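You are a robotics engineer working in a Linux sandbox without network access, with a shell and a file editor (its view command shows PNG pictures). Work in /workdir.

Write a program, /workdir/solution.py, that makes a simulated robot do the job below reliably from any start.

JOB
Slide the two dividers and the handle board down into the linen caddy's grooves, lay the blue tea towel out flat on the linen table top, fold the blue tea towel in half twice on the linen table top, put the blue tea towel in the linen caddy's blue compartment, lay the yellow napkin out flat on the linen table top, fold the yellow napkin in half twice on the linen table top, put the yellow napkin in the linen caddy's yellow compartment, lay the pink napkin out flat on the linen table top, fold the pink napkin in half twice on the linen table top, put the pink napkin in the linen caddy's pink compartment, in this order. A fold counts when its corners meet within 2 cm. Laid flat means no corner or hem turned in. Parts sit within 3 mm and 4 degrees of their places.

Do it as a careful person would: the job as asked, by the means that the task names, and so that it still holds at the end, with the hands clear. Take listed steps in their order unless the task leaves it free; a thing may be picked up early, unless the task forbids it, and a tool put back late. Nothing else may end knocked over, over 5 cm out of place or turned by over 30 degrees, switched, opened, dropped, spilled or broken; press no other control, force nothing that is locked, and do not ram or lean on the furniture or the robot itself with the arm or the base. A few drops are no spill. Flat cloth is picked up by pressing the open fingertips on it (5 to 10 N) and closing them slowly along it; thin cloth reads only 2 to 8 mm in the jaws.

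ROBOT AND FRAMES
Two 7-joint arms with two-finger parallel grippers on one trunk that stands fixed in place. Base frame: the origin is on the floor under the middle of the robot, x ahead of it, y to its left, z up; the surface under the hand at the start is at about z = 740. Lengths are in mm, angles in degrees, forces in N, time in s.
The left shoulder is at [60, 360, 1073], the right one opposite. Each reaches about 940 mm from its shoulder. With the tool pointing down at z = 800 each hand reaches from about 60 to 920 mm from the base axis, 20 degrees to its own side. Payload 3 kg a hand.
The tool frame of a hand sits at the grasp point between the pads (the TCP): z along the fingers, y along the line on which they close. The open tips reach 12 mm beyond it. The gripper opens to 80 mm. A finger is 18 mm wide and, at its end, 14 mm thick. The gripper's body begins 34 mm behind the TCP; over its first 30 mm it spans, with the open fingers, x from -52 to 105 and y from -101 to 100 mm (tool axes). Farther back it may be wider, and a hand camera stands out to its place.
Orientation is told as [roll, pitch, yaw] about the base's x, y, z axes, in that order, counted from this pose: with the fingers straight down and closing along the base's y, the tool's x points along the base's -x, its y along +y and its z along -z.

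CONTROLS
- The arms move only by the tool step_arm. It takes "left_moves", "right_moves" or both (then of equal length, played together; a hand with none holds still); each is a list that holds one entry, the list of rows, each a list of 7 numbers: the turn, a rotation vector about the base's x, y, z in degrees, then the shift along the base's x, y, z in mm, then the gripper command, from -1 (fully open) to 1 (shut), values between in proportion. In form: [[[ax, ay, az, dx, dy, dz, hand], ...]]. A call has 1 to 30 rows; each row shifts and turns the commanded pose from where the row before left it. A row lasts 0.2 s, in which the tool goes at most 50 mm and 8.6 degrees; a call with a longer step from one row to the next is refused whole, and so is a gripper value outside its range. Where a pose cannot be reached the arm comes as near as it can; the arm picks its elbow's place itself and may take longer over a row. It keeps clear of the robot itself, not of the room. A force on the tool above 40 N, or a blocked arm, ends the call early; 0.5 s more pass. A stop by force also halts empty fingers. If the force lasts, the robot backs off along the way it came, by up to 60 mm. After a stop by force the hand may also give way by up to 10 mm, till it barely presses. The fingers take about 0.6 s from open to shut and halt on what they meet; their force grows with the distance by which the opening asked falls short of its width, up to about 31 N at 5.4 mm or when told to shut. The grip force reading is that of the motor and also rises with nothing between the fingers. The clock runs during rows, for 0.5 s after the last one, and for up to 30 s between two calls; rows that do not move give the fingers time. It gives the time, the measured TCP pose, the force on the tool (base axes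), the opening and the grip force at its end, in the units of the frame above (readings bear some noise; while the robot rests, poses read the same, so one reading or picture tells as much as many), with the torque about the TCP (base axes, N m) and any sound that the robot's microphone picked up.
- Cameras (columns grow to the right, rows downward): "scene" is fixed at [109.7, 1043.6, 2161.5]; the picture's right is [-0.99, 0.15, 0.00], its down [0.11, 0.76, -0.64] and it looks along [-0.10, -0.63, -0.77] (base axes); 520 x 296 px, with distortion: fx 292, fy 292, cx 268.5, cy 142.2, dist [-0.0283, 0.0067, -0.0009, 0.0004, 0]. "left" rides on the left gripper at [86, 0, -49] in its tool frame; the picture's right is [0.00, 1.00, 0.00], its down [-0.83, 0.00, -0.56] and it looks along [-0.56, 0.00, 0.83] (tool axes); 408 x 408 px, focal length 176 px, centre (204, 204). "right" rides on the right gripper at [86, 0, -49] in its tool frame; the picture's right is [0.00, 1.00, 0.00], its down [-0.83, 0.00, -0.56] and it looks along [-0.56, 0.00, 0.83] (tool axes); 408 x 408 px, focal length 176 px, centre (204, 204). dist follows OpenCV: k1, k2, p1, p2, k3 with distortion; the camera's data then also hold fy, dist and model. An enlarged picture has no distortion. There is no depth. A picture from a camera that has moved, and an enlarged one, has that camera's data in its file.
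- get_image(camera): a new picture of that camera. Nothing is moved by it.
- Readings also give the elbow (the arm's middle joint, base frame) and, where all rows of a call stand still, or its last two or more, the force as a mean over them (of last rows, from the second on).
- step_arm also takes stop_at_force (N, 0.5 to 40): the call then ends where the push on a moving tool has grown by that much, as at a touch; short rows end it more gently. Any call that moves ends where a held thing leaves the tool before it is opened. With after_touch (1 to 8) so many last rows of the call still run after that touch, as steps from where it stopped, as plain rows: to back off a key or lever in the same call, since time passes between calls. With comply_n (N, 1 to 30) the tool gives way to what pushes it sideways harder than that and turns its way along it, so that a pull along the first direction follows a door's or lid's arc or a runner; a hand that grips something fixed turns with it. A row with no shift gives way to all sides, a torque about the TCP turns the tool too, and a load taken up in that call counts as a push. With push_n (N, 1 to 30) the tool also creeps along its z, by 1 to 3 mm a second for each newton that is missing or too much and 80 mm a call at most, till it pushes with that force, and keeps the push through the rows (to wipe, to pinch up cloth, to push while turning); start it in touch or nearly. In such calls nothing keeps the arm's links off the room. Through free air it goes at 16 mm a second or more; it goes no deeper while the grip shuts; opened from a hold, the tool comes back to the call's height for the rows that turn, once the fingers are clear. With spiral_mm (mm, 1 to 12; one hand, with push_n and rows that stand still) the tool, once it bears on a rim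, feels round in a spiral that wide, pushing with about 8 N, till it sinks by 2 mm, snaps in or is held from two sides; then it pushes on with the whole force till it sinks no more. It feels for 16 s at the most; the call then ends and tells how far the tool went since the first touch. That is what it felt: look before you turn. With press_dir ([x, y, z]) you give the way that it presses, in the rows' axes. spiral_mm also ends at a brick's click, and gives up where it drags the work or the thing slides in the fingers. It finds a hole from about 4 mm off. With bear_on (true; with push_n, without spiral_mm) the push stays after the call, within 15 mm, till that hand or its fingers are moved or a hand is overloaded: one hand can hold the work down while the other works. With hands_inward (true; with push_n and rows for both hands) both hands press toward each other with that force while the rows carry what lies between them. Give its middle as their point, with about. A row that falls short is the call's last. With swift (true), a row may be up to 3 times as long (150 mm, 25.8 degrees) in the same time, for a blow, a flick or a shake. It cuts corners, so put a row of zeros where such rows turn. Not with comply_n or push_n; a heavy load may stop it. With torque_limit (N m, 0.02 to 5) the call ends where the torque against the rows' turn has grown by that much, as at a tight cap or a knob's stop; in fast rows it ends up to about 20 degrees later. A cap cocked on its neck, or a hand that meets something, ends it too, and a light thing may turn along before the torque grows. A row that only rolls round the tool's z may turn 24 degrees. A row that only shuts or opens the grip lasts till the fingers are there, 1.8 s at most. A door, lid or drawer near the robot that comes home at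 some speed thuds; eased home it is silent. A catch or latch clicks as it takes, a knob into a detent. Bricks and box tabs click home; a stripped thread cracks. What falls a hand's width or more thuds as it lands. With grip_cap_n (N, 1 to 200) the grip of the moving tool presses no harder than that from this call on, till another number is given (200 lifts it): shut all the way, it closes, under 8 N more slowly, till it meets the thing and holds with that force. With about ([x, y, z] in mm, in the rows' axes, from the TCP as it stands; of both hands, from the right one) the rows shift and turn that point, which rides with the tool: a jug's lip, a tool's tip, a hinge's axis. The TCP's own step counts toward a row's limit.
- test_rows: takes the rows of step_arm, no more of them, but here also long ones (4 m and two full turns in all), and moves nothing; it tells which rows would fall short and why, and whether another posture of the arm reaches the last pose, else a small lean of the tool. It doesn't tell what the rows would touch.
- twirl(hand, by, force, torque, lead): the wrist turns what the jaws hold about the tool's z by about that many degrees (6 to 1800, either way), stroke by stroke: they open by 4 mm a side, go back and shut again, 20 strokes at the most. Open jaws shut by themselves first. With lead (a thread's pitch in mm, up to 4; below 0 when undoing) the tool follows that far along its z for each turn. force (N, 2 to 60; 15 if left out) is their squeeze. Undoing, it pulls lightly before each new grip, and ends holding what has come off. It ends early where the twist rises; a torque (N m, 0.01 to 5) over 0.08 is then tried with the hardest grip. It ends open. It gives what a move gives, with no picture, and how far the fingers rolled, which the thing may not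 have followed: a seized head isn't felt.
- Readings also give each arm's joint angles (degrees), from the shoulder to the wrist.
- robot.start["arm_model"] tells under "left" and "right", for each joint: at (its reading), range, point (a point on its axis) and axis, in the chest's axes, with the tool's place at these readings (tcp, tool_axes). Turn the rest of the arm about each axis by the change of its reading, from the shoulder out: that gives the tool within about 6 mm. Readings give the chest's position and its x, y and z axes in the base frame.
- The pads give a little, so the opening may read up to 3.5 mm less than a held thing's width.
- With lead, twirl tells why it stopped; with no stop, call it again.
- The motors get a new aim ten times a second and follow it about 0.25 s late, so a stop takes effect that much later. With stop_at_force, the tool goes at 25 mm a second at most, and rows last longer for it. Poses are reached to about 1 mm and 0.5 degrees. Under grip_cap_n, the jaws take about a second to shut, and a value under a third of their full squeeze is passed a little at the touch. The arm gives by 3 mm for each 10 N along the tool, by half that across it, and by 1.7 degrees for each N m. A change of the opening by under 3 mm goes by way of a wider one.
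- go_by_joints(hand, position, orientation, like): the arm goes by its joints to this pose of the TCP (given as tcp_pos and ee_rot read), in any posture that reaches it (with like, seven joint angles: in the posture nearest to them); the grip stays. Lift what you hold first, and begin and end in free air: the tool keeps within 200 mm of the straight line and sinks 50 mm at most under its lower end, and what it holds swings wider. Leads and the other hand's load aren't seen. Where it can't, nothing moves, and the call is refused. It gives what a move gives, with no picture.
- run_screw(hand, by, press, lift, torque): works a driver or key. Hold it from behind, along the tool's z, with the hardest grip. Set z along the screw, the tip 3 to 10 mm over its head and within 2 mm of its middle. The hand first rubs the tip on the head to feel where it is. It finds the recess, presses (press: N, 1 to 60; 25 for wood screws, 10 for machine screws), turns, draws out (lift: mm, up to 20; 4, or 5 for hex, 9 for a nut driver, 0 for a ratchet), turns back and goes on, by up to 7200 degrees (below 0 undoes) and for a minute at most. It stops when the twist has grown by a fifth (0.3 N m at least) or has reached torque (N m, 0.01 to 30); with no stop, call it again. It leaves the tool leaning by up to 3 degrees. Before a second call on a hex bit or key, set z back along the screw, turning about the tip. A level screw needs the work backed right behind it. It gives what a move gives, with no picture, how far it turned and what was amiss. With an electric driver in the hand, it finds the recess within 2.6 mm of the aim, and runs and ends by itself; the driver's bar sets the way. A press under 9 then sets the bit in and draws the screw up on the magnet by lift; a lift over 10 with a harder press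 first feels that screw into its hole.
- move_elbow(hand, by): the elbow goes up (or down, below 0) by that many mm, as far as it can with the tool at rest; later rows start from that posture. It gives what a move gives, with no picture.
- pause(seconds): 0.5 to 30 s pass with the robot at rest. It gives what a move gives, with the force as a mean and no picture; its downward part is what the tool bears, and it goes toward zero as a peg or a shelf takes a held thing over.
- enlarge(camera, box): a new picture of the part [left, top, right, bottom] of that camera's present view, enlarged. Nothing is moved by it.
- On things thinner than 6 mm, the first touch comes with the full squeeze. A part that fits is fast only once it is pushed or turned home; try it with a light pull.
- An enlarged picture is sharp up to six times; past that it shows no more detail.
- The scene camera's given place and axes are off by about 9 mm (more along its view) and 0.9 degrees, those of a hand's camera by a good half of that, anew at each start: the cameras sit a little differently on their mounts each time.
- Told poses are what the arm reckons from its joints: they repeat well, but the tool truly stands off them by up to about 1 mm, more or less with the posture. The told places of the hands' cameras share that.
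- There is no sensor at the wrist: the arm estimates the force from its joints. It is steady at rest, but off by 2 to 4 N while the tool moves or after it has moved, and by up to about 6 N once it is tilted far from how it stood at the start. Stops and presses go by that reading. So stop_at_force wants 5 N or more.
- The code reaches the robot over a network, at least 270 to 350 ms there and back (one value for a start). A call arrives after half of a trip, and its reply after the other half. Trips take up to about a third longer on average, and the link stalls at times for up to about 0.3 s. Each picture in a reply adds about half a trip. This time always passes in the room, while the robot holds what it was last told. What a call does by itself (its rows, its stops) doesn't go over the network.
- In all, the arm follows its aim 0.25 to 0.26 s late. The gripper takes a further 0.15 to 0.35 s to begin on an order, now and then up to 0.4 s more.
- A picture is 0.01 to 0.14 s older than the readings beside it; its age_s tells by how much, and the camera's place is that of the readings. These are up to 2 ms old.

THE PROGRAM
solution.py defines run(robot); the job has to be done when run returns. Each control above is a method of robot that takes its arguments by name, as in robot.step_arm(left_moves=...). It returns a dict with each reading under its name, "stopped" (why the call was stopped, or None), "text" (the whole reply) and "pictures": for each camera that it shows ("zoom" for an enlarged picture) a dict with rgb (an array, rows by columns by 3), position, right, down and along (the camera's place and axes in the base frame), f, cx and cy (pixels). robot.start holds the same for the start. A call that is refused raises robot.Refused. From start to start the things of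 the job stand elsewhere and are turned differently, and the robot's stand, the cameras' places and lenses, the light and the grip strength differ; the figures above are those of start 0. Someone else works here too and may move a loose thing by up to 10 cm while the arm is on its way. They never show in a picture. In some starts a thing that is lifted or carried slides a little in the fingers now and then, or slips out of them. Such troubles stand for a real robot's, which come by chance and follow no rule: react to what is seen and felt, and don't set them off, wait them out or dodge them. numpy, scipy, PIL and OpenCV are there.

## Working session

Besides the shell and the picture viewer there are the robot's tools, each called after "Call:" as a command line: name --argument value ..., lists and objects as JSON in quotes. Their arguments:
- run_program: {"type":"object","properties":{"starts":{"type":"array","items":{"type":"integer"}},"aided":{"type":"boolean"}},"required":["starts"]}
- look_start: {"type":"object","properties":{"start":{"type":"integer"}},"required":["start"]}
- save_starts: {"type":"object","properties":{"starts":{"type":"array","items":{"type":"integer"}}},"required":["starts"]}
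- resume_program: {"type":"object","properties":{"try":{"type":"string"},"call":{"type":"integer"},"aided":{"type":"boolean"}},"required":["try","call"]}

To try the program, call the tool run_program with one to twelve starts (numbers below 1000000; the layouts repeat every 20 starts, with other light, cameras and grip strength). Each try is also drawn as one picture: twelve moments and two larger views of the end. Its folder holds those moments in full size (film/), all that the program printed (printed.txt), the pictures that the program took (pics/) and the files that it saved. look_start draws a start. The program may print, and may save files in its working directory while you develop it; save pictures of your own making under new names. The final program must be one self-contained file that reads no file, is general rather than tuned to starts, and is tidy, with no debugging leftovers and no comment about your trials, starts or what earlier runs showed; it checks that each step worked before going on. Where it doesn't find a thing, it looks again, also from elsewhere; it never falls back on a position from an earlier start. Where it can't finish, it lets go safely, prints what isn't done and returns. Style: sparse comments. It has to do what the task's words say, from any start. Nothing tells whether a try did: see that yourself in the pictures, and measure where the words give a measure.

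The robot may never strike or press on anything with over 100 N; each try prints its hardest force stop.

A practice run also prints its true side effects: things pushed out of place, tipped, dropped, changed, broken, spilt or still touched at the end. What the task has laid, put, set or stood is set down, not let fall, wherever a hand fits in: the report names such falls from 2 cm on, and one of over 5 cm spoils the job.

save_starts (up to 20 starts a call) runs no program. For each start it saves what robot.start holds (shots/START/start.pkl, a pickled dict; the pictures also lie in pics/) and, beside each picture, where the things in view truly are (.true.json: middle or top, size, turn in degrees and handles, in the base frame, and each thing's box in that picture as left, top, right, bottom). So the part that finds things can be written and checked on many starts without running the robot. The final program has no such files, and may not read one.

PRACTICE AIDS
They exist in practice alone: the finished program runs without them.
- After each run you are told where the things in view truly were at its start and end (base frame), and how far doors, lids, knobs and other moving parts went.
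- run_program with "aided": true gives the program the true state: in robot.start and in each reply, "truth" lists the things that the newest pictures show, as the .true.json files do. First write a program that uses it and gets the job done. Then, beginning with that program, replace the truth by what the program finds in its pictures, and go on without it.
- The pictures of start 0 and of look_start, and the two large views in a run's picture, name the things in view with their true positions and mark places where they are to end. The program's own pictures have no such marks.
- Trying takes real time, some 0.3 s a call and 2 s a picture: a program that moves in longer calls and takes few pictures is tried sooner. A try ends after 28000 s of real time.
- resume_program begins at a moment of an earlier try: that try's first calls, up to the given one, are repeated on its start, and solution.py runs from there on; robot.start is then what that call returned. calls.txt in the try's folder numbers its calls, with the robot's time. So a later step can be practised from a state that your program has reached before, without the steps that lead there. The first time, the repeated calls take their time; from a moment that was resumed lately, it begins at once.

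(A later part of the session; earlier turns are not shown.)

```bash
cd /workdir && cat exp/old_d.py
```

```text
Cloth = namedtuple('Cloth', 'name colour long short')
CLOTHS = (Cloth('blue tea towel', 'blue', 380.0, 262.0),
          Cloth('yellow napkin', 'yellow', 251.0, 251.0),
          Cloth('pink napkin', 'pink', 251.0, 251.0))
Grasp = namedtuple('Grasp', 'score points closing whole')
SQUARE_ON = {h: vec(0, 0, -90 * SIDE[h]) for h in HANDS}
BACK = vec(-1, 0)


class Linen:
    """Handles one cloth."""

    def __init__(self, cloth, arms, eyes, table):
        self.cloth, self.arms, self.eyes, self.table = cloth, arms, eyes, table
        self.diagonal = np.hypot(cloth.long, cloth.short)
        room = cloth.long / 2 + 15
        self.lane = float(np.clip(0, table.right + room, max(table.right + room, table.left - room)))
        self.place = vec((table.front + table.back) / 2, self.lane)
        self.plan = None
        self.missed = []

    def glance(self, middle, half=(200, 255)):
        middle = vec(max(middle[0], self.table.front - 12 + half[0]), middle[1])
        hand = 'left' if middle[1] > 0 else 'right'
        other = OTHER[hand]
        self.rise()
        height = TABLE + np.clip(1.85 * max(half), 300, 470)
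        view = self.eyes.pose_for((min(middle[0], 720), middle[1] + 20 * SIDE[hand], height), SQUARE_ON[hand] + (0, 12, 0))
        aside = SIDE[other] * max(330, SIDE[other] * middle[1] + 400)
        self.arms.move({hand: view._replace(opening=80), other: Way((420, aside, 1080), SQUARE_ON[other], 80)})
        self.plan = self.eyes.plan(hand, middle - half, middle + half)
        mask = cloth_mask(self.plan, self.cloth.colour, self.eyes.wood[hand])
        outline = self.plan.outline(mask & self.table.is_top(self.plan.xy))
        if outline is None or cv2.contourArea(outline.astype(np.float32)) < 3000:
            return None, False
        cut = (np.abs(outline - middle) > vec(*half) - 4).any()
        return Shape(outline), cut

    def look(self, half=(200, 255)):
        """The cloth's outline, looking elsewhere when it is not where it was left."""
        for middle in (self.place, *self.table.lookouts):
            shape, cut = self.glance(middle, half)
            half = (200, 255)
            for _ in range(2):
                if shape is not None and cut:
                    shape, cut = self.glance((shape.points.min(0) + shape.points.max(0)) / 2, (250, 255))
            if shape is not None:
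                self.place = shape.middle
                return shape
        raise Failed(f'the {self.cloth.name} is not to be seen')

    def rise(self):
        low = [h for h in HANDS if self.arms.at(h)[2] < TABLE + 110]
        if low:
            self.arms.move({h: Way((*self.arms.at(h)[:2], TABLE + 120)) for h in low})

    def let_go(self, hands=HANDS):
        self.arms.grip(hands, 50, rest=1)
        self.rise()

    def approach(self, spots, opening):
        return {h: [Way((*xy, TABLE + 120), turn, opening), Way((*xy, DOWN + 6))] for h, (xy, turn) in spots.items()}

    def pinch(self, spots, opening=42.0):
        """Presses the open fingers on the cloth and draws them together; true if all hands hold."""
        arms, hands = self.arms, list(spots)
        if arms.follow(self.approach(spots, opening)):
            return False
        arms.press(hands, 7)
        steps = np.linspace(opening, 9, int(opening / 10) + 1)[1:]
        arms.follow({h: [Way(opening=w) for w in steps] for h in hands}, push_n=7, rest=2)
        arms.follow({h: [Way(arms.at(h) + (0, 0, 3)), Way(opening=SHUT)] for h in hands})
        self.missed += [spots[h][0] for h in hands if arms.width(h) < 0.8]
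        return self.holds(hands)

    def holds(self, hands=HANDS):
        return all(self.arms.width(h) > 0.8 for h in hands)

    def tighten(self, most):
        arms = self.arms
        spare = (most - (arms.at('left') - arms.at('right'))[1]) / 2
        if arms.move({h: Way(arms.at(h) + (0, SIDE[h] * spare, 0)) for h in HANDS}, step=12, stop_at_force=6):
            arms.move({h: Way(arms.at(h) - (0, SIDE[h] * 3, 0)) for h in HANDS})

    def sweep(self, hands, track, step):
        """Moves the hands through (x, z, lean) points, each keeping its y."""
        return self.arms.follow({h: [Way((x, self.arms.at(h)[1], z), leaning(SQUARE_ON[h], BACK, lean))
                                     for x, z, lean in track] for h in hands}, step=step)

    def misses_near(self, point):
        return sum(norm(point - m) < 35 for m in self.missed[-6:])

    def grain(self, start, end, inward):
        """1 where the stripes run along this edge, -1 where they run across it."""
        grey = cv2.GaussianBlur(self.plan.rgb[..., 0], (0, 0), 1.2)
        points = np.linspace(start, end, 40)[3:-3, None] + inward * np.arange(12, 40, 2)[:, None]
        i, j = np.clip((points - self.plan.low).astype(int), 0, np.array(grey.shape) - 1).reshape(-1, 2).T
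        slope = np.stack(np.gradient(grey), -1)[i, j]
        over, on = ((slope @ inward) ** 2).sum(), ((slope @ across(inward)) ** 2).sum()
        return (over - on) / (over + on + 1e-6)

    def grasps(self, shape, tail):
        """Pairs of points on one straight edge, the first of them a corner; best first."""
        cloth, found = self.cloth, []
        last = (shape.points @ tail).max() if tail is not None else 0
        for corner in shape.corners:
            weight = 0.15 + corner.quality
            if tail is not None:
                weight *= np.exp((corner.at @ tail - last) / 120)
            for sense, index in zip((1, -1), corner.ends):
                end = shape.points[index]
                partner = min((c for c in shape.corners if c is not corner), key=lambda c: norm(c.at - end), default=None)
                paired = partner is not None and norm(partner.at - end) < 30 and partner.quality > 0.15
                end = partner.at if paired else end
                length, way = norm(end - corner.at), unit(end - corner.at)
                inward = across(way) * sense
                whole = paired and abs(length - cloth.long) < 22
                score = weight * (0.3 + min(length, cloth.long) / cloth.long + whole)
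                if cloth.long > cloth.short:
                    score *= 0.25 + 0.75 * max(0, self.grain(corner.at, end, inward))
                for back_off in (0, 50, 100):
                    reach = min(length, cloth.long) - back_off - (20 if paired else 30)
                    points = [corner.at + way * 20 + inward * 27, corner.at + way * reach + inward * 27]
                    misses = [self.misses_near(p) for p in points]
                    points = [p + (inward + way * s) * 7 * m for p, s, m in zip(points, (1, -1), misses)]
                    if reach > 115 and all(self.table.is_clear(p) and shape.depth(p) > 10 for p in points):
                        found.append(Grasp(score * 0.6 ** sum(misses) * (1 - back_off / 250), points, heading(inward),
                                           whole and not back_off))
                        break
        return sorted(found, key=lambda g: -g.score)

    def spots_for(self, points, closing, opening):
        """Gives each point to a hand so that both can get there and square up afterwards."""
        points = sorted(points, key=lambda p: -p[1])
        gap = norm(points[0] - points[1])
        for order in (points, points[::-1]):
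            line = heading(order[0] - order[1])
            if abs(wrap(line - 90)) > 110:
                continue
            yaw = wrap(closing, wrap(line - 90), 180)
            spots = {h: (p, SQUARE_ON[h] + (0, 0, yaw)) for h, p in zip(HANDS, order)}
            ways = self.approach(spots, opening)
            for hand, way in self.hoist(spots, gap, self.table.front + 120, TABLE + 300).items():
                ways[hand] += way
            if self.arms.can(ways):
                return spots
        return None

    def hoist(self, spots, gap, x, z):
        """Way points that lift two pinched points and turn the line between them along y."""
        middle = (spots['left'][0] + spots['right'][0]) / 2
        yaw = spots['left'][1][2] + 90
        ways = {h: [Way((*spots[h][0], TABLE + 90))] for h in HANDS}
        for part in (1 / 3, 2 / 3, 1):
            centre = middle + (vec(x, self.lane) - middle) * part
            for h in HANDS:
                xy = centre + along(90 + yaw * (1 - part)) * SIDE[h] * gap / 2
                height = TABLE + 90 + (z - TABLE - 90) * min(1, 1.5 * part)
                ways[h].append(Way((*xy, height), SQUARE_ON[h] + (0, 0, yaw * (1 - part))))
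        return ways

    def trail(self, shape):
        """Lifts the cloth by one corner and draws it out along the lane; gives the way its tail points."""
        options = []
        for corner in shape.corners:
            misses = self.misses_near(corner.at + corner.inward * 36)
            point = corner.at + corner.inward * (36 + 12 * misses)
            if shape.depth(point) > 8:
                options.append(((0.15 + corner.quality) * 0.4 ** misses, point, heading(corner.inward), 50))
        options.sort(key=lambda o: -o[0])
        options += [(0, shape.middle + BACK * back, 90, 75) for back in (0, 30, 60)]
        for _, point, closing, opening in options:
            for hand in sorted(HANDS, key=lambda h: -SIDE[h] * point[1]):
                turn = closing_along(hand, closing)
                spot = {hand: (point, turn)}
                if self.table.is_clear(point) and self.arms.can(self.approach(spot, opening)):
                    return self.draw_out(spot, opening)
        raise Failed(f'the {self.cloth.name} is out of reach')

    def draw_out(self, spot, opening):
        (hand,), arms = spot, self.arms
        side, other = SIDE[hand], OTHER[hand]
        x, top = self.table.front + 150, TABLE + self.diagonal
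        first, last = (self.lane + side * k * self.diagonal for k in (-0.42, 0.5))
        arms.move({other: Way((380, -side * max(480, 420 - side * first), 1080), SQUARE_ON[other])})
        if self.pinch(spot, opening):
            arms.follow({hand: [Way(arms.at(hand) + (0, 0, 160)), Way((x, first + side * 120, top + 20), SQUARE_ON[hand]),
                                Way((x, first, top)), Way((x, first + side * 90, top - 70)),
                                Way((x, last, TABLE + 50))]}, step=40)
            self.place = vec(x, self.lane)
        self.let_go([hand])
        return vec(0, -side)

    def spread(self, spots):
        """Stretches the held edge and draws the cloth over the table's front edge onto the table."""
        table, top = self.table, TABLE + 10 + 0.85 * self.diagonal
        gap = max(95, norm(spots['left'][0] - spots['right'][0]) - 15)
        self.arms.follow(self.hoist(spots, gap, table.front + 90, top))
        if self.holds():
            self.tighten(self.diagonal)
        self.sweep(HANDS, [(table.front - 30, top, 20), (table.front - 30, TABLE + 0.6 * self.cloth.short, 25),
                           (table.front + 110, TABLE + 90, 25), (table.back - 25, TABLE + 35, 0)], 38)
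        self.let_go()

    def smooth(self, spots):
        """Lays the cloth down towards the robot, lets the held hem hang out, and draws it back."""
        arms, table, drop = self.arms, self.table, self.cloth.short - 27
        gap = norm(spots['left'][0] - spots['right'][0]) - 8
        x = table.back - 20
        arms.follow(self.hoist(spots, gap, x, DOWN + 15 + drop), step=35, rest=2)
        if self.holds():
            self.tighten(gap + 35)
        self.sweep(HANDS, [(x - 15, DOWN + drop, 0), (x - 80, DOWN + drop - 32, 0),
                           (table.front + 30, TABLE + 55, 10), (table.front - 18, TABLE + 38, 15)], 24)
        arms.grip(HANDS, 50, rest=3)
        x = table.front + drop - 110
        y = {h: self.lane + SIDE[h] * (self.cloth.long / 2 - 40) for h in HANDS}
        arms.shift(HANDS, (0, 0, 60))
        arms.follow(self.approach({h: ((x, y[h]), SQUARE_ON[h]) for h in HANDS}, 20))
        arms.press(HANDS, 5)
        arms.shift(HANDS, (115, 0, 0), step=15, push_n=5)
        self.rise()

    def frame(self, shape):
        """The four corners of the rectangle that the outline follows, anticlockwise from the near right."""
        box = cv2.boxPoints(cv2.minAreaRect(shape.contour)).astype(float)
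        box = box[np.argsort([wrap(heading(p - box.mean(0)), 0) for p in box])]
        lines = []
        for a, b in zip(box, np.roll(box, -1, 0)):
            way = unit(b - a)
            on, off = (shape.points - a) @ way, (shape.points - a) @ across(way)
            near = shape.points[(on > 12) & (on < norm(b - a) - 12) & (np.abs(off) < 30)]
            if len(near) < 20:
                return box
            line = cv2.fitLine(near.astype(np.float32), cv2.DIST_HUBER, 0, 0.01, 0.01).ravel()
            lines.append((line[2:], line[:2]))
        corners = []
        for (p, u), (q, v) in zip(np.roll(lines, 1, 0), lines):
            corners.append(p + u * np.linalg.lstsq(np.array([u, -v]).T, q - p, rcond=None)[0][0])
        return np.array(corners, float)

    def is_flat(self, shape):
        corners, cloth = self.frame(shape), self.cloth
        sides = np.linalg.norm(corners - np.roll(corners, -1, 0), axis=1)
        wanted = vec(cloth.short, cloth.long, cloth.short, cloth.long)
        gaps = [-shape.depth(p) for p in corners]
        return np.abs(sides - wanted).max() < 10 and max(gaps) < 9 and shape.area > 0.96 * cloth.long * cloth.short

    def lay_flat(self):
        tail, best, stale = None, 0.0, 0
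        for _ in range(22):
            shape = self.look()
            if self.is_flat(shape):
                return shape
            stale = 0 if shape.area > 1.08 * best else stale + 1
            best = max(best, shape.area)
            spots = None
            if stale < 4 and self.table.in_lane(shape.middle):
                for grasp in self.grasps(shape, tail)[:5]:
                    spots = self.spots_for(grasp.points, grasp.closing, 42)
                    if spots:
                        break
            if not spots:
                tail, best, stale = self.trail(shape), 0.0, 0
            elif not self.pinch(spots):
                self.let_go()
            else:
                (self.smooth if grasp.whole else self.spread)(spots)
                tail, self.place = -BACK if grasp.whole else BACK, vec(self.table.front + 170, self.lane)
        raise Failed(f'the {self.cloth.name} would not lie flat')

    def lay_double(self, hands, drop):
        """Draws cloth that hangs from its fold over the table's front edge and lays it down."""
        front, arms = self.table.front, self.arms
        self.sweep(hands, [(front - 28, DOWN + drop + 15, 15), (front - 28, DOWN + 0.6 * drop, 25),
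                           (front + 0.7 * drop, DOWN + 0.5 * drop, 25), (front + drop + 45, TABLE + 26, 25)], 20)
        arms.grip(hands, 26, rest=1)
        arms.shift(hands, (25, 0, 45), step=15)
        self.rise()
```

```bash
cd /workdir && for f in exp/dbg.py exp/h0.py exp/g2.py exp/h3.py exp/h5.py exp/h6.py exp/h7.py tools/b.sh tools/build.sh tools/v.py tools/rows.py; do echo "### $f"; cat $f; done
```

```text
### exp/dbg.py


import time, pickle
np.set_printoptions(precision=1, suppress=True, linewidth=200)
T0 = time.time()
class D: n = 0; truth = None; t = 0; tag = 'pic'; now = {}
def log(*a):
    with open('log.txt', 'a') as f: print('[%4.0f %4.0f]' % (time.time() - T0, D.t), *a, file=f)
def things(name, truth=None): return [t for t in (truth or D.truth or []) if t['name'] == name]
def cs(name):
    t = things(name)
    if not t: return None
    C = np.array(t[0]['own_corners'])
    return f"{C.astype(int).tolist()} o={t[0]['lies_open']} top={t[0]['top_z']:.0f}".replace(', ', ',')
def sides(name):
    t = things(name)
    if not t: return None
    C = np.array(t[0]['own_corners']); return np.linalg.norm(C - np.roll(C, -1, 0), axis=1).astype(int).tolist()
class Spy:
    def __init__(s, robot):
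        s.robot = robot; s.start = robot.start; s.Refused = robot.Refused; D.truth = robot.start.get('truth'); D.now = dict(robot.start)
    def __getattr__(s, name):
        def call(**k):
            r = getattr(s.robot, name)(**k)
            if r.get('truth'): D.truth = r['truth']
            if 'time_s' in r and 'left_tcp_pos' in r: D.t = r['time_s']; D.now.update(r)
            if name != 'test_rows':
                if r.get('stopped') and 'stop_at_force' not in k: log('STOP', r['stopped'][:150])
                for l in r['text'].split('\n'):
                    if 'out of reach' in l: log('REACH', l[:5], l[l.find('('):][:130], D.now[l.split()[0] + '_tcp_pos'])
            for cam, p in (r.get('pictures') or {}).items():
                D.n += 1; n = 'p%03d_%s' % (D.n, D.tag)
                pickle.dump({**p, 'truth': r.get('truth'), 'hand': k.get('camera'), 'state': {a: v for a, v in D.now.items() if a not in ('pictures', 'text', 'truth', 'arm_model')}}, open(n + '.pkl', 'wb'))
            return r
        return call
def draw(plan, sh, name=None, marks=(), text=''):
    im = np.clip(plan.rgb * 1.2, 0, 255).astype(np.uint8)[..., ::-1].copy()
    P = lambda p: tuple(int(round(v)) for v in (np.array(p[:2]) - plan.low)[::-1])
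    if sh is not None:
        for c in sh.corners:
            if c.quality > .15:
                cv2.circle(im, P(c.at), 3, (0, 0, 255), -1); cv2.putText(im, '%d' % min(9, c.quality * 10), P(c.at - c.inward * 16), 0, .6, (255, 255, 255), 2)
    for t in things(name):
        for c in t['own_corners']: cv2.drawMarker(im, P(c), (255, 255, 0), cv2.MARKER_TILTED_CROSS, 12, 2)
    for m in marks: cv2.circle(im, P(m), 11, (0, 255, 0), 2)
    cv2.putText(im, text, (4, 22), 0, .7, (255, 255, 255), 2)
    cv2.imwrite('v%03d.png' % D.n, im)
LAY = [[809.0, -18.0], [721.0, -40.0], [761.0, -163.0], [770.0, -61.0], [771.0, -183.0], [824.0, -4.0], [770.0, -195.0], [811.0, -50.0], [787.0, -100.0], [671.0, 31.0], [865.0, -122.0], [824.0, -167.0], [809.0, -129.0], [785.0, 75.0], [813.0, -46.0], [720.0, -61.0], [817.0, -20.0], [832.0, -146.0], [768.0, 90.0], [771.0, -191.0]]
def layout(robot):
    c = things('caddy handle board', robot.start['truth'])[0]['centre'][:2]
    return int(np.argmin(np.linalg.norm(np.array(LAY) - c, axis=1)))
NAMES = ['blue tea towel', 'yellow napkin', 'pink napkin']
def hook(cls, name, after=None, before=None):
    f = getattr(cls, name)
    def g(self, *a, **k):
        if before: before(self, *a)
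        r = f(self, *a, **k)
        if after:
            o = after(self, r, *a)
            if o is not None: return o
        return r
    setattr(cls, name, g)
def tag(t):
    def f(*a): D.tag = t
    return f
def boards(): return [(t['centre'], t['yaw'], t['tilt']) for t in D.truth or [] if 'board' in t['name'] or 'div' in t['name']]
### exp/h0.py
BACK = vec(-1, 0)
class Lab:
    def __init__(s, robot, name, tx, ty):
        s.robot = robot = Spy(robot); s.a = Arms(robot); s.e = Eyes(robot, s.a); s.N = name; s.front = tx - 345; s.cad = vec(tx - 48, ty - 384); s.k = 0
    def C(s): return np.array(things(s.N)[0]['own_corners'])
    def gaps(s):
        C = s.C(); return np.round([norm(C[i] - C[j]) for i, j in ((0, 1), (1, 2), (2, 3), (3, 0), (0, 2), (1, 3))]).astype(int).tolist()
    def shot(s, hand, target, text, half=110):
        v = s.e.close_up(hand, [np.array(target) + np.array(d) * half for d in ((1, 1, .5), (-1, 1, -.5), (1, -1, .5), (-1, -1, -.5))])
        im = v.rgb[..., ::-1].copy(); s.k += 1
        for c in (s.C() if things(s.N) else []): cv2.drawMarker(im, tuple(int(x) for x in v.pixel(c)), (255, 255, 0), cv2.MARKER_TILTED_CROSS, 8, 1)
        cv2.putText(im, text, (4, 22), 0, .7, (255, 255, 255), 2); cv2.imwrite('v%03d.png' % s.k, im)
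        log(text, s.gaps() if things(s.N) else None, cs(s.N), [s.a.width(h) for h in HANDS])
    def watch(s, hand, camera, target, yaw):
        sight = unit(np.array(target, float) - camera); turn = leaning(vec(0, 15, yaw), unit(sight[:2]), np.degrees(np.arccos(-sight[2])))
        return s.a.move({hand: Way(np.array(camera, float) - tool_axes(turn) @ CAMERA_AT, turn, 80)})
    def pinch(s, spots, opening=42.0, force=7):
        arms, hands = s.a, list(spots)
        arms.follow({h: [Way((*xy, TABLE + 100), turn, opening), Way((*xy, DOWN + 8))] for h, (xy, turn) in spots.items()})
        arms.press(hands, force)
        steps = np.linspace(opening, 9, int(opening / 10) + 1)[1:]
        arms.follow({h: [Way(opening=w) for w in steps] for h in hands}, push_n=force, rest=2)
        arms.follow({h: [Way(arms.at(h) + (0, 0, 3)), Way(opening=SHUT)] for h in hands})
        log('pinch', [(arms.width(h), arms.at(h)[2]) for h in hands])
    def sweep(s, hands, track, step):
        return s.a.follow({h: [Way((x, s.a.at(h)[1], z), leaning(SQUARE_ON[h], BACK, lean)) for x, z, lean in track] for h in hands}, step=step)
    def lay_double(s, hands, drop, on=45):
        front, arms = s.front, s.a
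        s.sweep(hands, [(front - 28, DOWN + drop + 15, 15), (front - 28, DOWN + 0.6 * drop, 25), (front + 0.7 * drop, DOWN + 0.5 * drop, 25), (front + drop + on, TABLE + 26, 25)], 20)
        arms.grip(hands, 26, rest=1); arms.shift(hands, (25, 0, 45), step=15); arms.rise()
    def hoist(s, spots, gap, x, z, lane):
        middle = (spots['left'][0] + spots['right'][0]) / 2
        yaw = spots['left'][1][2] + 90
        ways = {h: [Way((*spots[h][0], TABLE + 90))] for h in HANDS}
        for part in (1 / 3, 2 / 3, 1):
            centre = middle + (vec(x, lane) - middle) * part
            for h in HANDS:
                xy = centre + along(90 + yaw * (1 - part)) * SIDE[h] * gap / 2
                height = TABLE + 90 + (z - TABLE - 90) * min(1, 1.5 * part)
                ways[h].append(Way((*xy, height), SQUARE_ON[h] + (0, 0, yaw * (1 - part))))
        return ways
    def top(s, text, hand='left', half=150, at=None):
        m = vec(*things(s.N)[0]['centre']) if at is None else vec(*at)
        s.a.rise(); s.a.move({OTHER[hand]: s.a.make_room(OTHER[hand], m[1])})
        s.watch(hand, m + (-20, 60 * SIDE[hand], 270), m, -90 * SIDE[hand]); s.shot(hand, m, text, half)
### exp/g2.py
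def tb(board): return things('white divider' if board.height == 40 else 'caddy handle board')
def on_find(s, r, board):
    if D.t > 420: raise Failed('too long')
    pickle.dump(dict(mount=s.eyes.mount, wood=s.eyes.wood, caddy=s.table.caddy, front=s.table.front), open('cal.pkl', 'wb'))
    if r is None: return log('find', None, boards())
    t = min(tb(board), key=lambda t: norm(r[:3] - t['centre']), default=None)
    log('find', D.n, r, 'err', t and (r[:3] + board_axes(r)[2] * (board.height / 2 - 20) - t['centre'], t['yaw'], t['tilt']), 'wait', len(s.waiting))
hook(Fitter, 'find', on_find, tag('find')); hook(Fitter, 'choose_hold', lambda s, r, *a: log(r), tag('pre'))
hook(Fitter, 'in_hand', None, tag('held')); hook(Table, 'measure_caddy', lambda s, r, *a: log('caddy', r, s.caddy - D.c), tag('over'))
_fit = fit_outlines
def fit_outlines(*a):
    r = _fit(*a); D.agree = r[1]; return r
hook(Fitter, 'measure', lambda s, r, *a: log(D.tag, D.agree, r))
_slide = Fitter.slide_in
def slide(s, b, h, z):
    if D.t > 420: raise Failed('too long')
    if b not in D.dropped and D.rng.random() < .1:
        D.dropped.append(b); k = D.rng.uniform(.1, 1); a = s.arms; to = s.hold_at(h, s.groove(b), CARRY, z)
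        a.move({h: Way(a.at(h) + (to.at - a.at(h)) * k, a.turn(h) + (to.turn - a.turn(h)) * k + (D.rng.normal() * 0, D.rng.normal() * 5, D.rng.normal() * 4))}, step=25)
        a.move({h: Way(a.at(h) + unit(to.at - a.at(h) + 1e-3) * 30 * (k < .9), None, 20)}, least=4); log('DROP', round(k, 2)); return False
    D.dropped.append(b); r = _slide(s, b, h, z); log('IN' if r else 'NOT IN', round(s.arms.at(h)[2] - z - FLOOR, 1), s.arms.width(h)); return r
Fitter.slide_in = slide
hook(Fitter, 'stand_on_bench', lambda s, r, *a: log('bench', round(r, 1))); hook(Fitter, 'press_home', lambda s, r, *a: log('home', r))
hook(Fitter, 'hand_over', lambda s, r, *a: log('handover', a[1:], r)); hook(Fitter, 'let_go', None, lambda s, h, *a: log('let go', h, s.arms.width(h), s.arms.at(h)))
def run(robot):
    robot = Spy(robot); D.k = layout(robot); D.c = vec(*things("linen caddy's blue compartment")[0]['top'][:2], 0); D.tag = 'cal'; D.dropped = []; D.rng = np.random.default_rng(int(robot.start['pictures']['left']['rgb'].sum()))
    a = Arms(robot); eyes = Eyes(robot, a)
    try:
        T = Table(a, eyes); log('layout', D.k, T.caddy - D.c, round(T.front - D.c[0] + 297, 1), D.agree)
        F = Fitter(a, eyes, T)
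        for b in BOARDS: F.fit(b)
    except Failed as e: log('FAILED', e)
    D.tag = 'end'; eyes.go('right', (D.c[0] - 100, D.c[1], 1130), vec(0, 15, 90)); eyes.whole('right'); log('END', [(np.array(c) - D.c).astype(int).tolist() + [y, t] for c, y, t in boards()])
### exp/h3.py
def pair(mid, line, gap, lean, z, back=0, opening=None):
    return {h: Way((*(mid + along(line) * SIDE[h] * gap / 2), z), leaning(leaning(SQUARE_ON[h] + (0, 0, line - 90), -along(line) * SIDE[h], lean), -along(line - 90), back), opening) for h in HANDS}
def chain(*ps): return {h: [p[h] for p in ps] for h in ps[0]}
def close(s, hands, opening, force=7):
    arms = s.a
    arms.press(hands, force); z = [arms.at(h)[2] for h in hands]
    steps = np.linspace(opening, 9, int(opening / 10) + 1)[1:]
    arms.follow({h: [Way(opening=w) for w in steps] for h in hands}, push_n=force, rest=2)
    arms.follow({h: [Way(arms.at(h) + (0, 0, 3)), Way(opening=SHUT)] for h in hands})
    log('pinch', [arms.width(h) for h in hands], np.array(z))
def put(s, h, drop, end, lean=15):
    a = s.a; top = 800 + drop + 25
    c = s.cad + (166, 0); g = -1; R = vec(0, 0, 0)
    a.follow({h: [Way((*a.at(h)[:2], top)), Way((c[0], c[1] - g * 160, top), R)]}, step=25, rest=1); s.shot(h, a.at(h) - (0, 0, 60), 'over', 90)
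    a.follow({h: [Way((c[0], c[1] - g * 140, 775 + drop)), Way((c[0], c[1] - g * 70, 765 + drop * .8), leaning(R, (0, -g), 10)), Way((c[0], c[1] - g * 10, 760 + drop * .55), leaning(R, (0, -g), lean)), Way((c[0], c[1] + g * end, 783), leaning(R, (0, -g), lean))]}, step=15)
    a.grip([h], 26, rest=1); a.shift([h], (0, g * 15, 50), step=15); a.rise(900)
    s.watch(h, vec(c[0] - 80, c[1], 1030), (*c, 750), 0); s.shot(h, (*c, 750), 'end', 110)
### exp/h5.py
def run(robot):
    s = Lab(robot, 'pink napkin', 674, -11); a = s.a
    W = 76; drop = 125; mid = vec(447, 3); G = 80; L = 18; F = s.front
    a.move({h: Way((450, SIDE[h] * 200, 900), SQUARE_ON[h], 76) for h in HANDS})
    if a.follow(chain(pair(mid, 20, 220, L, 850, 0, W), pair(mid, 0, G, L, 800), pair(mid, 0, G, L, 764))): return
    close(s, HANDS, W)
    s.shot('right', (440, 3, 760), 'pinched', 70)
    top = DOWN + drop + 25
    a.follow(chain(pair(mid, 0, G, L, 850), pair(mid, 30, G, L, top), pair(vec(F + 60, 0), 90, G, L, top)), step=25, rest=1)
    s.shot('right', (s.front + 60, 0, 830), 'hang', 90)
    a.follow(chain(*[pair(vec(x, 0), 90, G, 8, z, b) for x, z, b in [(F - 28, DOWN + drop + 15, 15), (F - 28, DOWN + 0.6 * drop, 22), (F + 0.7 * drop, DOWN + 0.5 * drop, 22), (F + drop + 45, TABLE + 30, 22)]]), step=20)
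    a.grip(HANDS, 26, rest=1); a.shift(HANDS, (25, 0, 45), step=15); a.rise()
    a.move({h: Way((450, SIDE[h] * 200, 900), SQUARE_ON[h], 76) for h in HANDS})
    s.top('fold2', at=(s.front + 110, 0, 742), half=100)
    m = vec(*things(s.N)[0]['centre']); s.watch('left', m + (-20, 220, 110), m, -90); s.shot('left', m + (0, 30, 0), 'side', 70)
    a.rise(1000)
### exp/h6.py
def run(robot):
    s = Lab(robot, 'pink napkin', 674, -11); a = s.a; h = 'right'
    edge = vec(524, -18); n = vec(1, 0); d = 45; W = d + 12; drop = 110; T = leaning(vec(0, 0, 90), -n, 3)
    a.move({'left': Way((450, 300, 950), SQUARE_ON['left'], 80), h: Way((*(edge + n * (W / 2 - d)), 860), T, W)})
    a.move({h: Way((*(edge + n * (W / 2 - d)), 764))}); a.press([h], 7); p = a.at(h); log(p)
    s.shot(h, (505, -45, 755), 'pressed', 38)
    for ws in ((50, 43, 36), (29, 22), (15, 8)):
        a.follow({h: [Way(p - (*(n * (W - w) / 2), 1), opening=w) for w in ws]}, rest=1, least=2)
        s.shot(h, (495, -45, 758), str(ws[-1]), 38)
    a.follow({h: [Way(a.at(h) + (0, 0, 2)), Way(opening=SHUT)]}); log('w', a.width(h))
    p = a.at(h)[:2]
    a.follow({h: [Way((*(p - n * drop * .25), DOWN + drop * .5)), Way((*(p - n * drop * .7), DOWN + drop))]}, step=20, rest=1)
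    put(s, h, drop, 50)
### exp/h7.py
def skim(s, end, line, gap, drop, out=0):
    a = s.a; u = along(line - 90)
    path = [(-drop - 35, DOWN + drop + 15, 0), (-drop - 35, DOWN + drop - 8, 22), (-drop + 5, DOWN + drop - 20, 22), (-.55 * drop, DOWN + .62 * drop, 22), (-.25 * drop, DOWN + .35 * drop, 22), (0, TABLE + 28, 22)]
    a.follow(chain(*[pair(end + u * t, line, gap, out, z, b) for t, z, b in path[:2]]), step=25, rest=2); log('hang', cs(s.N)); s.shot('right', a.at('right') - (0, 0, 90), 'hang', 70)
    a.follow(chain(*[pair(end + u * t, line, gap, out, z, b) for t, z, b in path[2:]]), step=15)
    a.grip(HANDS, 26, rest=1); a.shift(HANDS, (*u * 25, 45), step=15); a.rise()
### tools/b.sh
#!/bin/sh
cd /workdir; cat src/*.py exp/dbg.py "$@" > solution.py; python3 -m py_compile solution.py
### tools/build.sh
#!/bin/sh
# build.sh [experiment file]: the sources, plus the debug hooks and an experiment if given
cd /workdir
if [ -n "$1" ]; then cat src/*.py exp/dbg.py "$1" > solution.py; else cat src/*.py > solution.py; fi
python3 -m py_compile solution.py
### tools/v.py
import sys,glob,cv2,numpy as np
# v.py size cols [dirs]: montage of v*.png of the newest run (or the given ones)
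W=int(sys.argv[1]); n=int(sys.argv[2]); ds=sys.argv[3:] or [sorted(glob.glob('runs/*'))[-1]]
ims=[cv2.resize(cv2.imread(f),(W,W),interpolation=cv2.INTER_AREA) for d in ds for f in sorted(glob.glob(d+'/v*.png'))]
ims+=[np.zeros((W,W,3),np.uint8)]*(-len(ims)%n)
cv2.imwrite('view/a.png',np.vstack([np.hstack(ims[i:i+n]) for i in range(0,len(ims),n)]))
for d in ds: print(''.join(l[6:220].rstrip()+'\n' for l in open(d+'/log.txt')))
### tools/rows.py
import sys,glob,cv2,numpy as np
# rows.py RUNGLOB width maxcols [skip rows, count]: one row of v*.png per run
W=int(sys.argv[2]); n=int(sys.argv[3]); H=int(W*.78); ds=sorted(glob.glob(sys.argv[1]))
if len(sys.argv)>4: ds=ds[int(sys.argv[4]):][:int(sys.argv[5])]
rows=[]
for d in ds:
    ims=[cv2.resize(cv2.imread(f),(W,H),interpolation=cv2.INTER_AREA) for f in sorted(glob.glob(d+'/v*.png'))][-n:]
    rows.append(np.hstack(ims+[np.zeros((H,W,3),np.uint8)]*(n-len(ims))))
cv2.imwrite('view/a.png',np.vstack(rows))
```

```bash
cd /workdir && cat exp/f1.py; cat exp/h9.py; ls runs | tail -50 | tr '\n' ' '; sed -n 1,60p start0/pics/000_scene.true.json 2>/dev/null | head -5; ls shots | tr '\n' ' '
```

```text
SIZE = {'blue': (380, 270), 'yellow': (270, 270), 'pink': (254, 254)}
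class Lab:
    def __init__(s, robot):
        s.robot = robot; s.arms = Arms(robot); s.eyes = Eyes(robot, s.arms)
        s.cad = vec(*things("linen caddy's blue compartment")[0]['top']); s.tx, s.ty = s.cad[0] + 48, s.cad[1] + 384
        s.front, s.back, s.right = s.tx - 345, s.tx - 15, s.ty - 259
        for h in HANDS:
            plan = Plan(View(robot.start['pictures'][h]), (s.front + 10, s.right + 10), (s.back, s.ty + 500), TABLE)
            s.eyes.wood[h] = commonest(chroma(plan.rgb)[plan.seen]) if plan.seen.sum() > 20000 else None
    def use(s, name):
        s.name = name; s.colour = name.split()[0]; s.long, s.short = SIZE[s.colour]
        s.yc = s.ty - 50 if s.colour == 'blue' else np.clip(0, s.right + 170, s.ty + 40)
    def look(s, low=None, high=None, hand=None):
        low = vec(s.front - 10, s.yc - 240) if low is None else low; high = vec(s.back + 30, s.yc + 250) if high is None else high
        m = (low + high) / 2; h = hand or ('left' if m[1] > 0 else 'right'); o = OTHER[h]; a = s.arms
        a.shift([k for k in HANDS if a.at(k)[2] < 850] or HANDS, (0, 0, 60)) if min(a.at(k)[2] for k in HANDS) < 810 else None
        w = s.eyes.pose_for((m[0], m[1] + 20 * SIDE[h], 1170), vec(0, 12, -90 * SIDE[h]))
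        a.move({h: w._replace(opening=80), o: Way((420, m[1] + 380 * SIDE[o], 1080), vec(0, 0, -90 * SIDE[o]), 80)})
        plan = s.eyes.plan(h, low, high)
        if s.eyes.wood[h] is None: s.eyes.wood[h] = commonest(chroma(plan.rgb)[plan.seen])
        o = plan.outline(cloth_mask(plan, s.colour, s.eyes.wood[h]))
        return plan, Shape(o) if o is not None else None
    def pinch(s, tg, W=44, f=7):
        a = s.arms; H = list(tg)
        t = a.follow({h: [Way((*xy, 860), turn, W), Way((*xy, 760))] for h, (xy, turn) in tg.items()})
        if t: return False
        ok = a.press(H, f); t0 = D.t; n = int(W / 10)
        a.follow({h: [Way(opening=W + (8 - W) * (k + 1) / n) for k in range(n)] for h in H}, push_n=f, rest=2)
        w1 = [a.width(h) for h in H]
        a.follow({h: [Way(a.at(h) + (0, 0, 3)), Way(opening=SHUT)] for h in H})
        log(f'pinch {ok} w1={w1} dt={D.t - t0:.1f}', [(a.width(h), a.now[h + '_finger_force']) for h in H])
        return all(a.width(h) > .8 for h in H)
    def drop(s):
        s.arms.grip(HANDS, 50); s.arms.move({h: Way((*s.arms.at(h)[:2], max(860, s.arms.at(h)[2]))) for h in HANDS})
    def stretch(s, most):
        a = s.arms; gap = (a.at('left') - a.at('right'))[1]
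        t = a.move({h: Way(a.at(h) + (0, SIDE[h] * (most - gap) / 2, 0)) for h in HANDS}, step=12, stop_at_force=6)
        log(f"stretch {gap:.0f} -> {(a.at('left') - a.at('right'))[1]:.0f}", (t or '')[:70], [a.width(h) for h in HANDS])
        if t: a.move({h: Way(a.at(h) - (0, SIDE[h] * 3, 0)) for h in HANDS})
    def choose(s, sh, tail):
        top = (sh.points @ tail).max() if tail is not None else 0
        def val(p, q): return (.2 + q) * (np.exp(-(top - p @ tail) / 130) if tail is not None else 1)
        opts = []; n = len(sh.points)
        for c in sh.corners:
            for e in sh.corners:
                if e is c: continue
                joined = (e.index - c.index) % n <= (c.ends[0] - c.index) % n + 25
                d = norm(c.at - e.at)
                opts.append((val(c.at, c.quality) + val(e.at, e.quality) + (.4 + .6 * joined) * d / s.long - (d > s.long + 15), c.at, c.inward, e.at, e.inward, joined and min(c.quality, e.quality)))
            for k, e in enumerate(c.ends):
                p = sh.points[e]; way = unit(p - c.at); inw = vec(-way[1], way[0]) * (1 - 2 * k)
                opts.append((val(c.at, c.quality) * (1 + norm(p - c.at) / s.long), c.at, c.inward, p, unit(inw - way * .5), 0))
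        opts = [o for o in opts if abs(o[1][1] - o[3][1]) > 150 and abs(wrap(heading(o[1] - o[3]), 90, 180) - 90) < 50]
        if not opts: return None
        o = max(opts, key=lambda o: o[0]); pair = [(o[1], o[2]), (o[3], o[4])]; pair.sort(key=lambda p: -p[0][1])
        return dict(zip(HANDS, pair)), o[5]
    def kite(s, h, p, inw):
        a = s.arms; X = s.tx - 190; diag = np.hypot(s.long, s.short); g = SIDE[h]
        if not s.pinch({h: (p + inw * 28, closing_along(h, heading(inw)))}, W=50): return s.drop()
        y0 = s.yc - g * 170
        a.follow({h: [Way(a.at(h) + (0, 0, 150)), Way((X, y0 + g * 100, 750 + diag), vec(0, 0, -90 * g)), Way((X, y0, 740 + diag)), Way((X, y0 + g * 90, 680 + diag)), Way((X, y0 + g * (diag + 30), 785))]}, step=40)
        s.drop()
    def rough(s, pair):
        a = s.arms; tg = {h: (p + inw * 26, vec(0, 0, wrap(np.clip(wrap(heading(inw), 0, 180), -25, 25) + 90, -90 * SIDE[h], 180))) for h, (p, inw) in pair.items()}
        if not s.pinch(tg): return s.drop()
        gap = norm(tg['left'][0] - tg['right'][0]) - 25; diag = np.hypot(s.long, s.short); z = 750 + .85 * diag
        a.follow({h: [Way(a.at(h) + (0, 0, 80)), Way((s.front + 90, s.yc + SIDE[h] * gap / 2, z), vec(0, 0, -90 * SIDE[h]))] for h in HANDS})
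        s.stretch(diag)
        lean = lambda h, d: vec(-SIDE[h] * d, 0, -90 * SIDE[h])
        way = [(s.front - 30, z, 20), (s.front - 30, 750 + .55 * s.short, 25), (s.front + 110, 830, 25), (s.back - 30, 775, 0)]
        a.follow({h: [Way((x, a.at(h)[1], zz), lean(h, d)) for x, zz, d in way] for h in HANDS}, step=35)
        s.drop()
    def final(s, pair, var):
        a = s.arms; (pl, il), (pr, ir) = pair['left'], pair['right']; e = unit(pl - pr); n = vec(e[1], -e[0]); L = norm(pl - pr)
        ins, side, off = ((34, 24, 30), (26, 14, 0), (30, 24, 30))[var]
        tg = {h: (p + n * ins - e * SIDE[h] * side, closing_along(h, heading(n) - off * SIDE[h])) for h, (p, _) in pair.items()}
        if not s.pinch(tg, W=40): return s.drop()
        gap = L - 2 * side - 40 * np.sin(np.radians(off)) - 6; Dn = s.short - ins
        x0 = s.back + 10; x1 = s.front + 25 + ins
        a.follow({h: [Way(a.at(h) + (30, 0, 80)), Way((x0 - 100, s.yc + SIDE[h] * gap / 2, 770 + Dn), closing_along(h, -off * SIDE[h])), Way((x0, s.yc + SIDE[h] * gap / 2, 770 + Dn))] for h in HANDS}, step=35, rest=2)
        s.stretch(gap + 40)
        way = [(x0 - 15, 752 + Dn), (x0 - 75, 722 + Dn)] + ([(x1 - 20, 784), (x1, 757)], [(s.front + 20, 790), (s.front - 45, 775)], [(x1 + 15, 800), (x1 - 10, 780)])[var]
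        a.follow({h: [Way((x, a.at(h)[1], z)) for x, z in way] for h in HANDS}, step=22); log('down', cs(s.name))
        out = {h: vec(*-along(-off * SIDE[h]), 0) for h in HANDS}
        if var == 0:
            a.press(HANDS, 5); p = {h: a.at(h) for h in HANDS}
            a.follow({h: [Way(p[h] + out[h] * 6 * k, None, min(40, 10 * k)) for k in range(1, 8)] for h in HANDS}, push_n=5)
        if var == 1:
            a.grip(HANDS, 50, rest=3); a.shift(HANDS, (0, 0, 60)); log('hangs', cs(s.name))
            x = s.front - 45 + Dn - 70
            a.follow({h: [Way((x, a.at(h)[1] - 15 * SIDE[h], 830), None, 20), Way((x, a.at(h)[1] - 15 * SIDE[h], 758))] for h in HANDS}); a.press(HANDS, 5)
            a.shift(HANDS, (115, 0, 0), step=15, push_n=5); a.shift(HANDS, (0, 0, 30))
        if var == 2: a.grip(HANDS, 50, rest=2)
        a.shift(HANDS, (0, 0, 70))
def run(robot):
    robot = Spy(robot); k = layout(robot); s = Lab(robot); a = s.arms
    which = k % 3; var = (k // 3) % 3; s.use(NAMES[which]); log('layout', k, s.name, 'var', var); tail = None
    if which:
        c = vec(*things(NAMES[0])[0]['centre'])
        a.follow({'right': [Way((*c[:2], 850), vec(0, 0, 0), 80), Way((*c[:2], 760))], 'left': [Way((400, 450, 1080), vec(0, 0, -90)), Way()]}); a.grip(['right'], SHUT)
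        a.follow({'right': [Way((*c[:2], 1050)), Way((*s.cad[:2], 1050)), Way((*s.cad[:2], 830))]}); a.grip(['right'], 80); a.move({'right': Way((450, -480, 1050), vec(0, 0, 90))})
        c = vec(*things(s.name, robot.start['truth'])[0]['centre'][:2]); plan, sh = s.look(c - 190, c + 190, 'left')
        c = max([c for c in sh.corners if norm(c.at - (60, 360)) > 290 and norm(c.at - (60, 360)) < 780], key=lambda c: c.quality); draw(plan, sh, s.name, [c.at], f'{k} heap')
        s.kite('left', c.at, c.inward); tail = vec(0, -1)
    for it in range(6):
        plan, sh = s.look(); ch = s.choose(sh, tail)
        t = things(s.name); log('look', it, cs(s.name), sides(s.name), f'area {sh.area:.0f}')
        draw(plan, sh, s.name, [p for p, _ in ch[0].values()] if ch else [], f"{k}.{it} o={t[0]['lies_open'] if t else 0}")
        if ch is None:
            c = max(sh.corners, key=lambda c: c.quality); h = 'left' if c.at[1] > 0 else 'right'; s.kite(h, c.at, c.inward); tail = vec(0, -SIDE[h]); continue
        pair, clean = ch; d = norm(pair['left'][0] - pair['right'][0])
        if clean > .4 and abs(d - s.long) < 30 and (pair['left'][1] + pair['right'][1])[0] > 1:
            log('final', f'{d:.0f}'); s.final(pair, var)
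            plan, sh = s.look(); t = things(s.name); log('END', var, cs(s.name), sides(s.name), f'area {sh.area:.0f}')
            draw(plan, sh, s.name, [], f"{k} END v{var} o={t[0]['lies_open'] if t else 0}"); break
        if it < 5: s.rough(pair); tail = vec(-1, 0)
def run(robot):
    s = Lab(robot, 'pink napkin', 674, -11); a = s.a
    for y in (-150, -50, 50, 130):
      for x in (440, 530):
        mid = vec(x, y); out = []
        for flare in (30, 110):
            a.move(pair(mid, 60, 400, 5, 1020, 0, 76)); a.move(pair(mid, 30, 280, 15, 980, 0, 76))
            for h in HANDS: a.poise(h, flare)
            def fine(l, lean, gap):
                p = chain(pair(mid, l, 160, lean, 850), pair(mid, l, gap, lean, 790), pair(mid, l, gap, lean, 755), pair(mid, l, gap, lean, 880), pair(mid, 90, gap, 15, 880))
                rows, _ = a.rows(p, 45, 1); return int('fall short' not in s.robot.test_rows(**{h + '_moves': [rows[h]] for h in rows})['text'])
            out.append(' '.join(''.join(str(fine(l, lean, 84)) for lean in (14, 18, 22)) for l in (-8, 3, 15, 30)))
        log(x, y, out)
016_start42 016_start43 016_start44 016_start45 016_start46 016_start47 016_start48 016_start49 017_start60 017_start62 017_start64 017_start65 017_start69 017_start70 017_start73 017_start77 018_start80 018_start81 018_start84 018_start85 018_start89 018_start90 018_start93 018_start97 019_start101 019_start104 019_start106 019_start109 019_start110 019_start118 020_start104 020_start109 020_start110 020_start125 020_start137 021_start28 022_start28 023_start28 024_start28 025_start28 026_start28 027_start28 028_start28 029_start28 030_start28 031_start8 032_start8 033_start8 034_start8 035_start8 0 1 10 11 12 13 14 15 16 17 18 19 2 3 4 5 6 7 8 9 
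```

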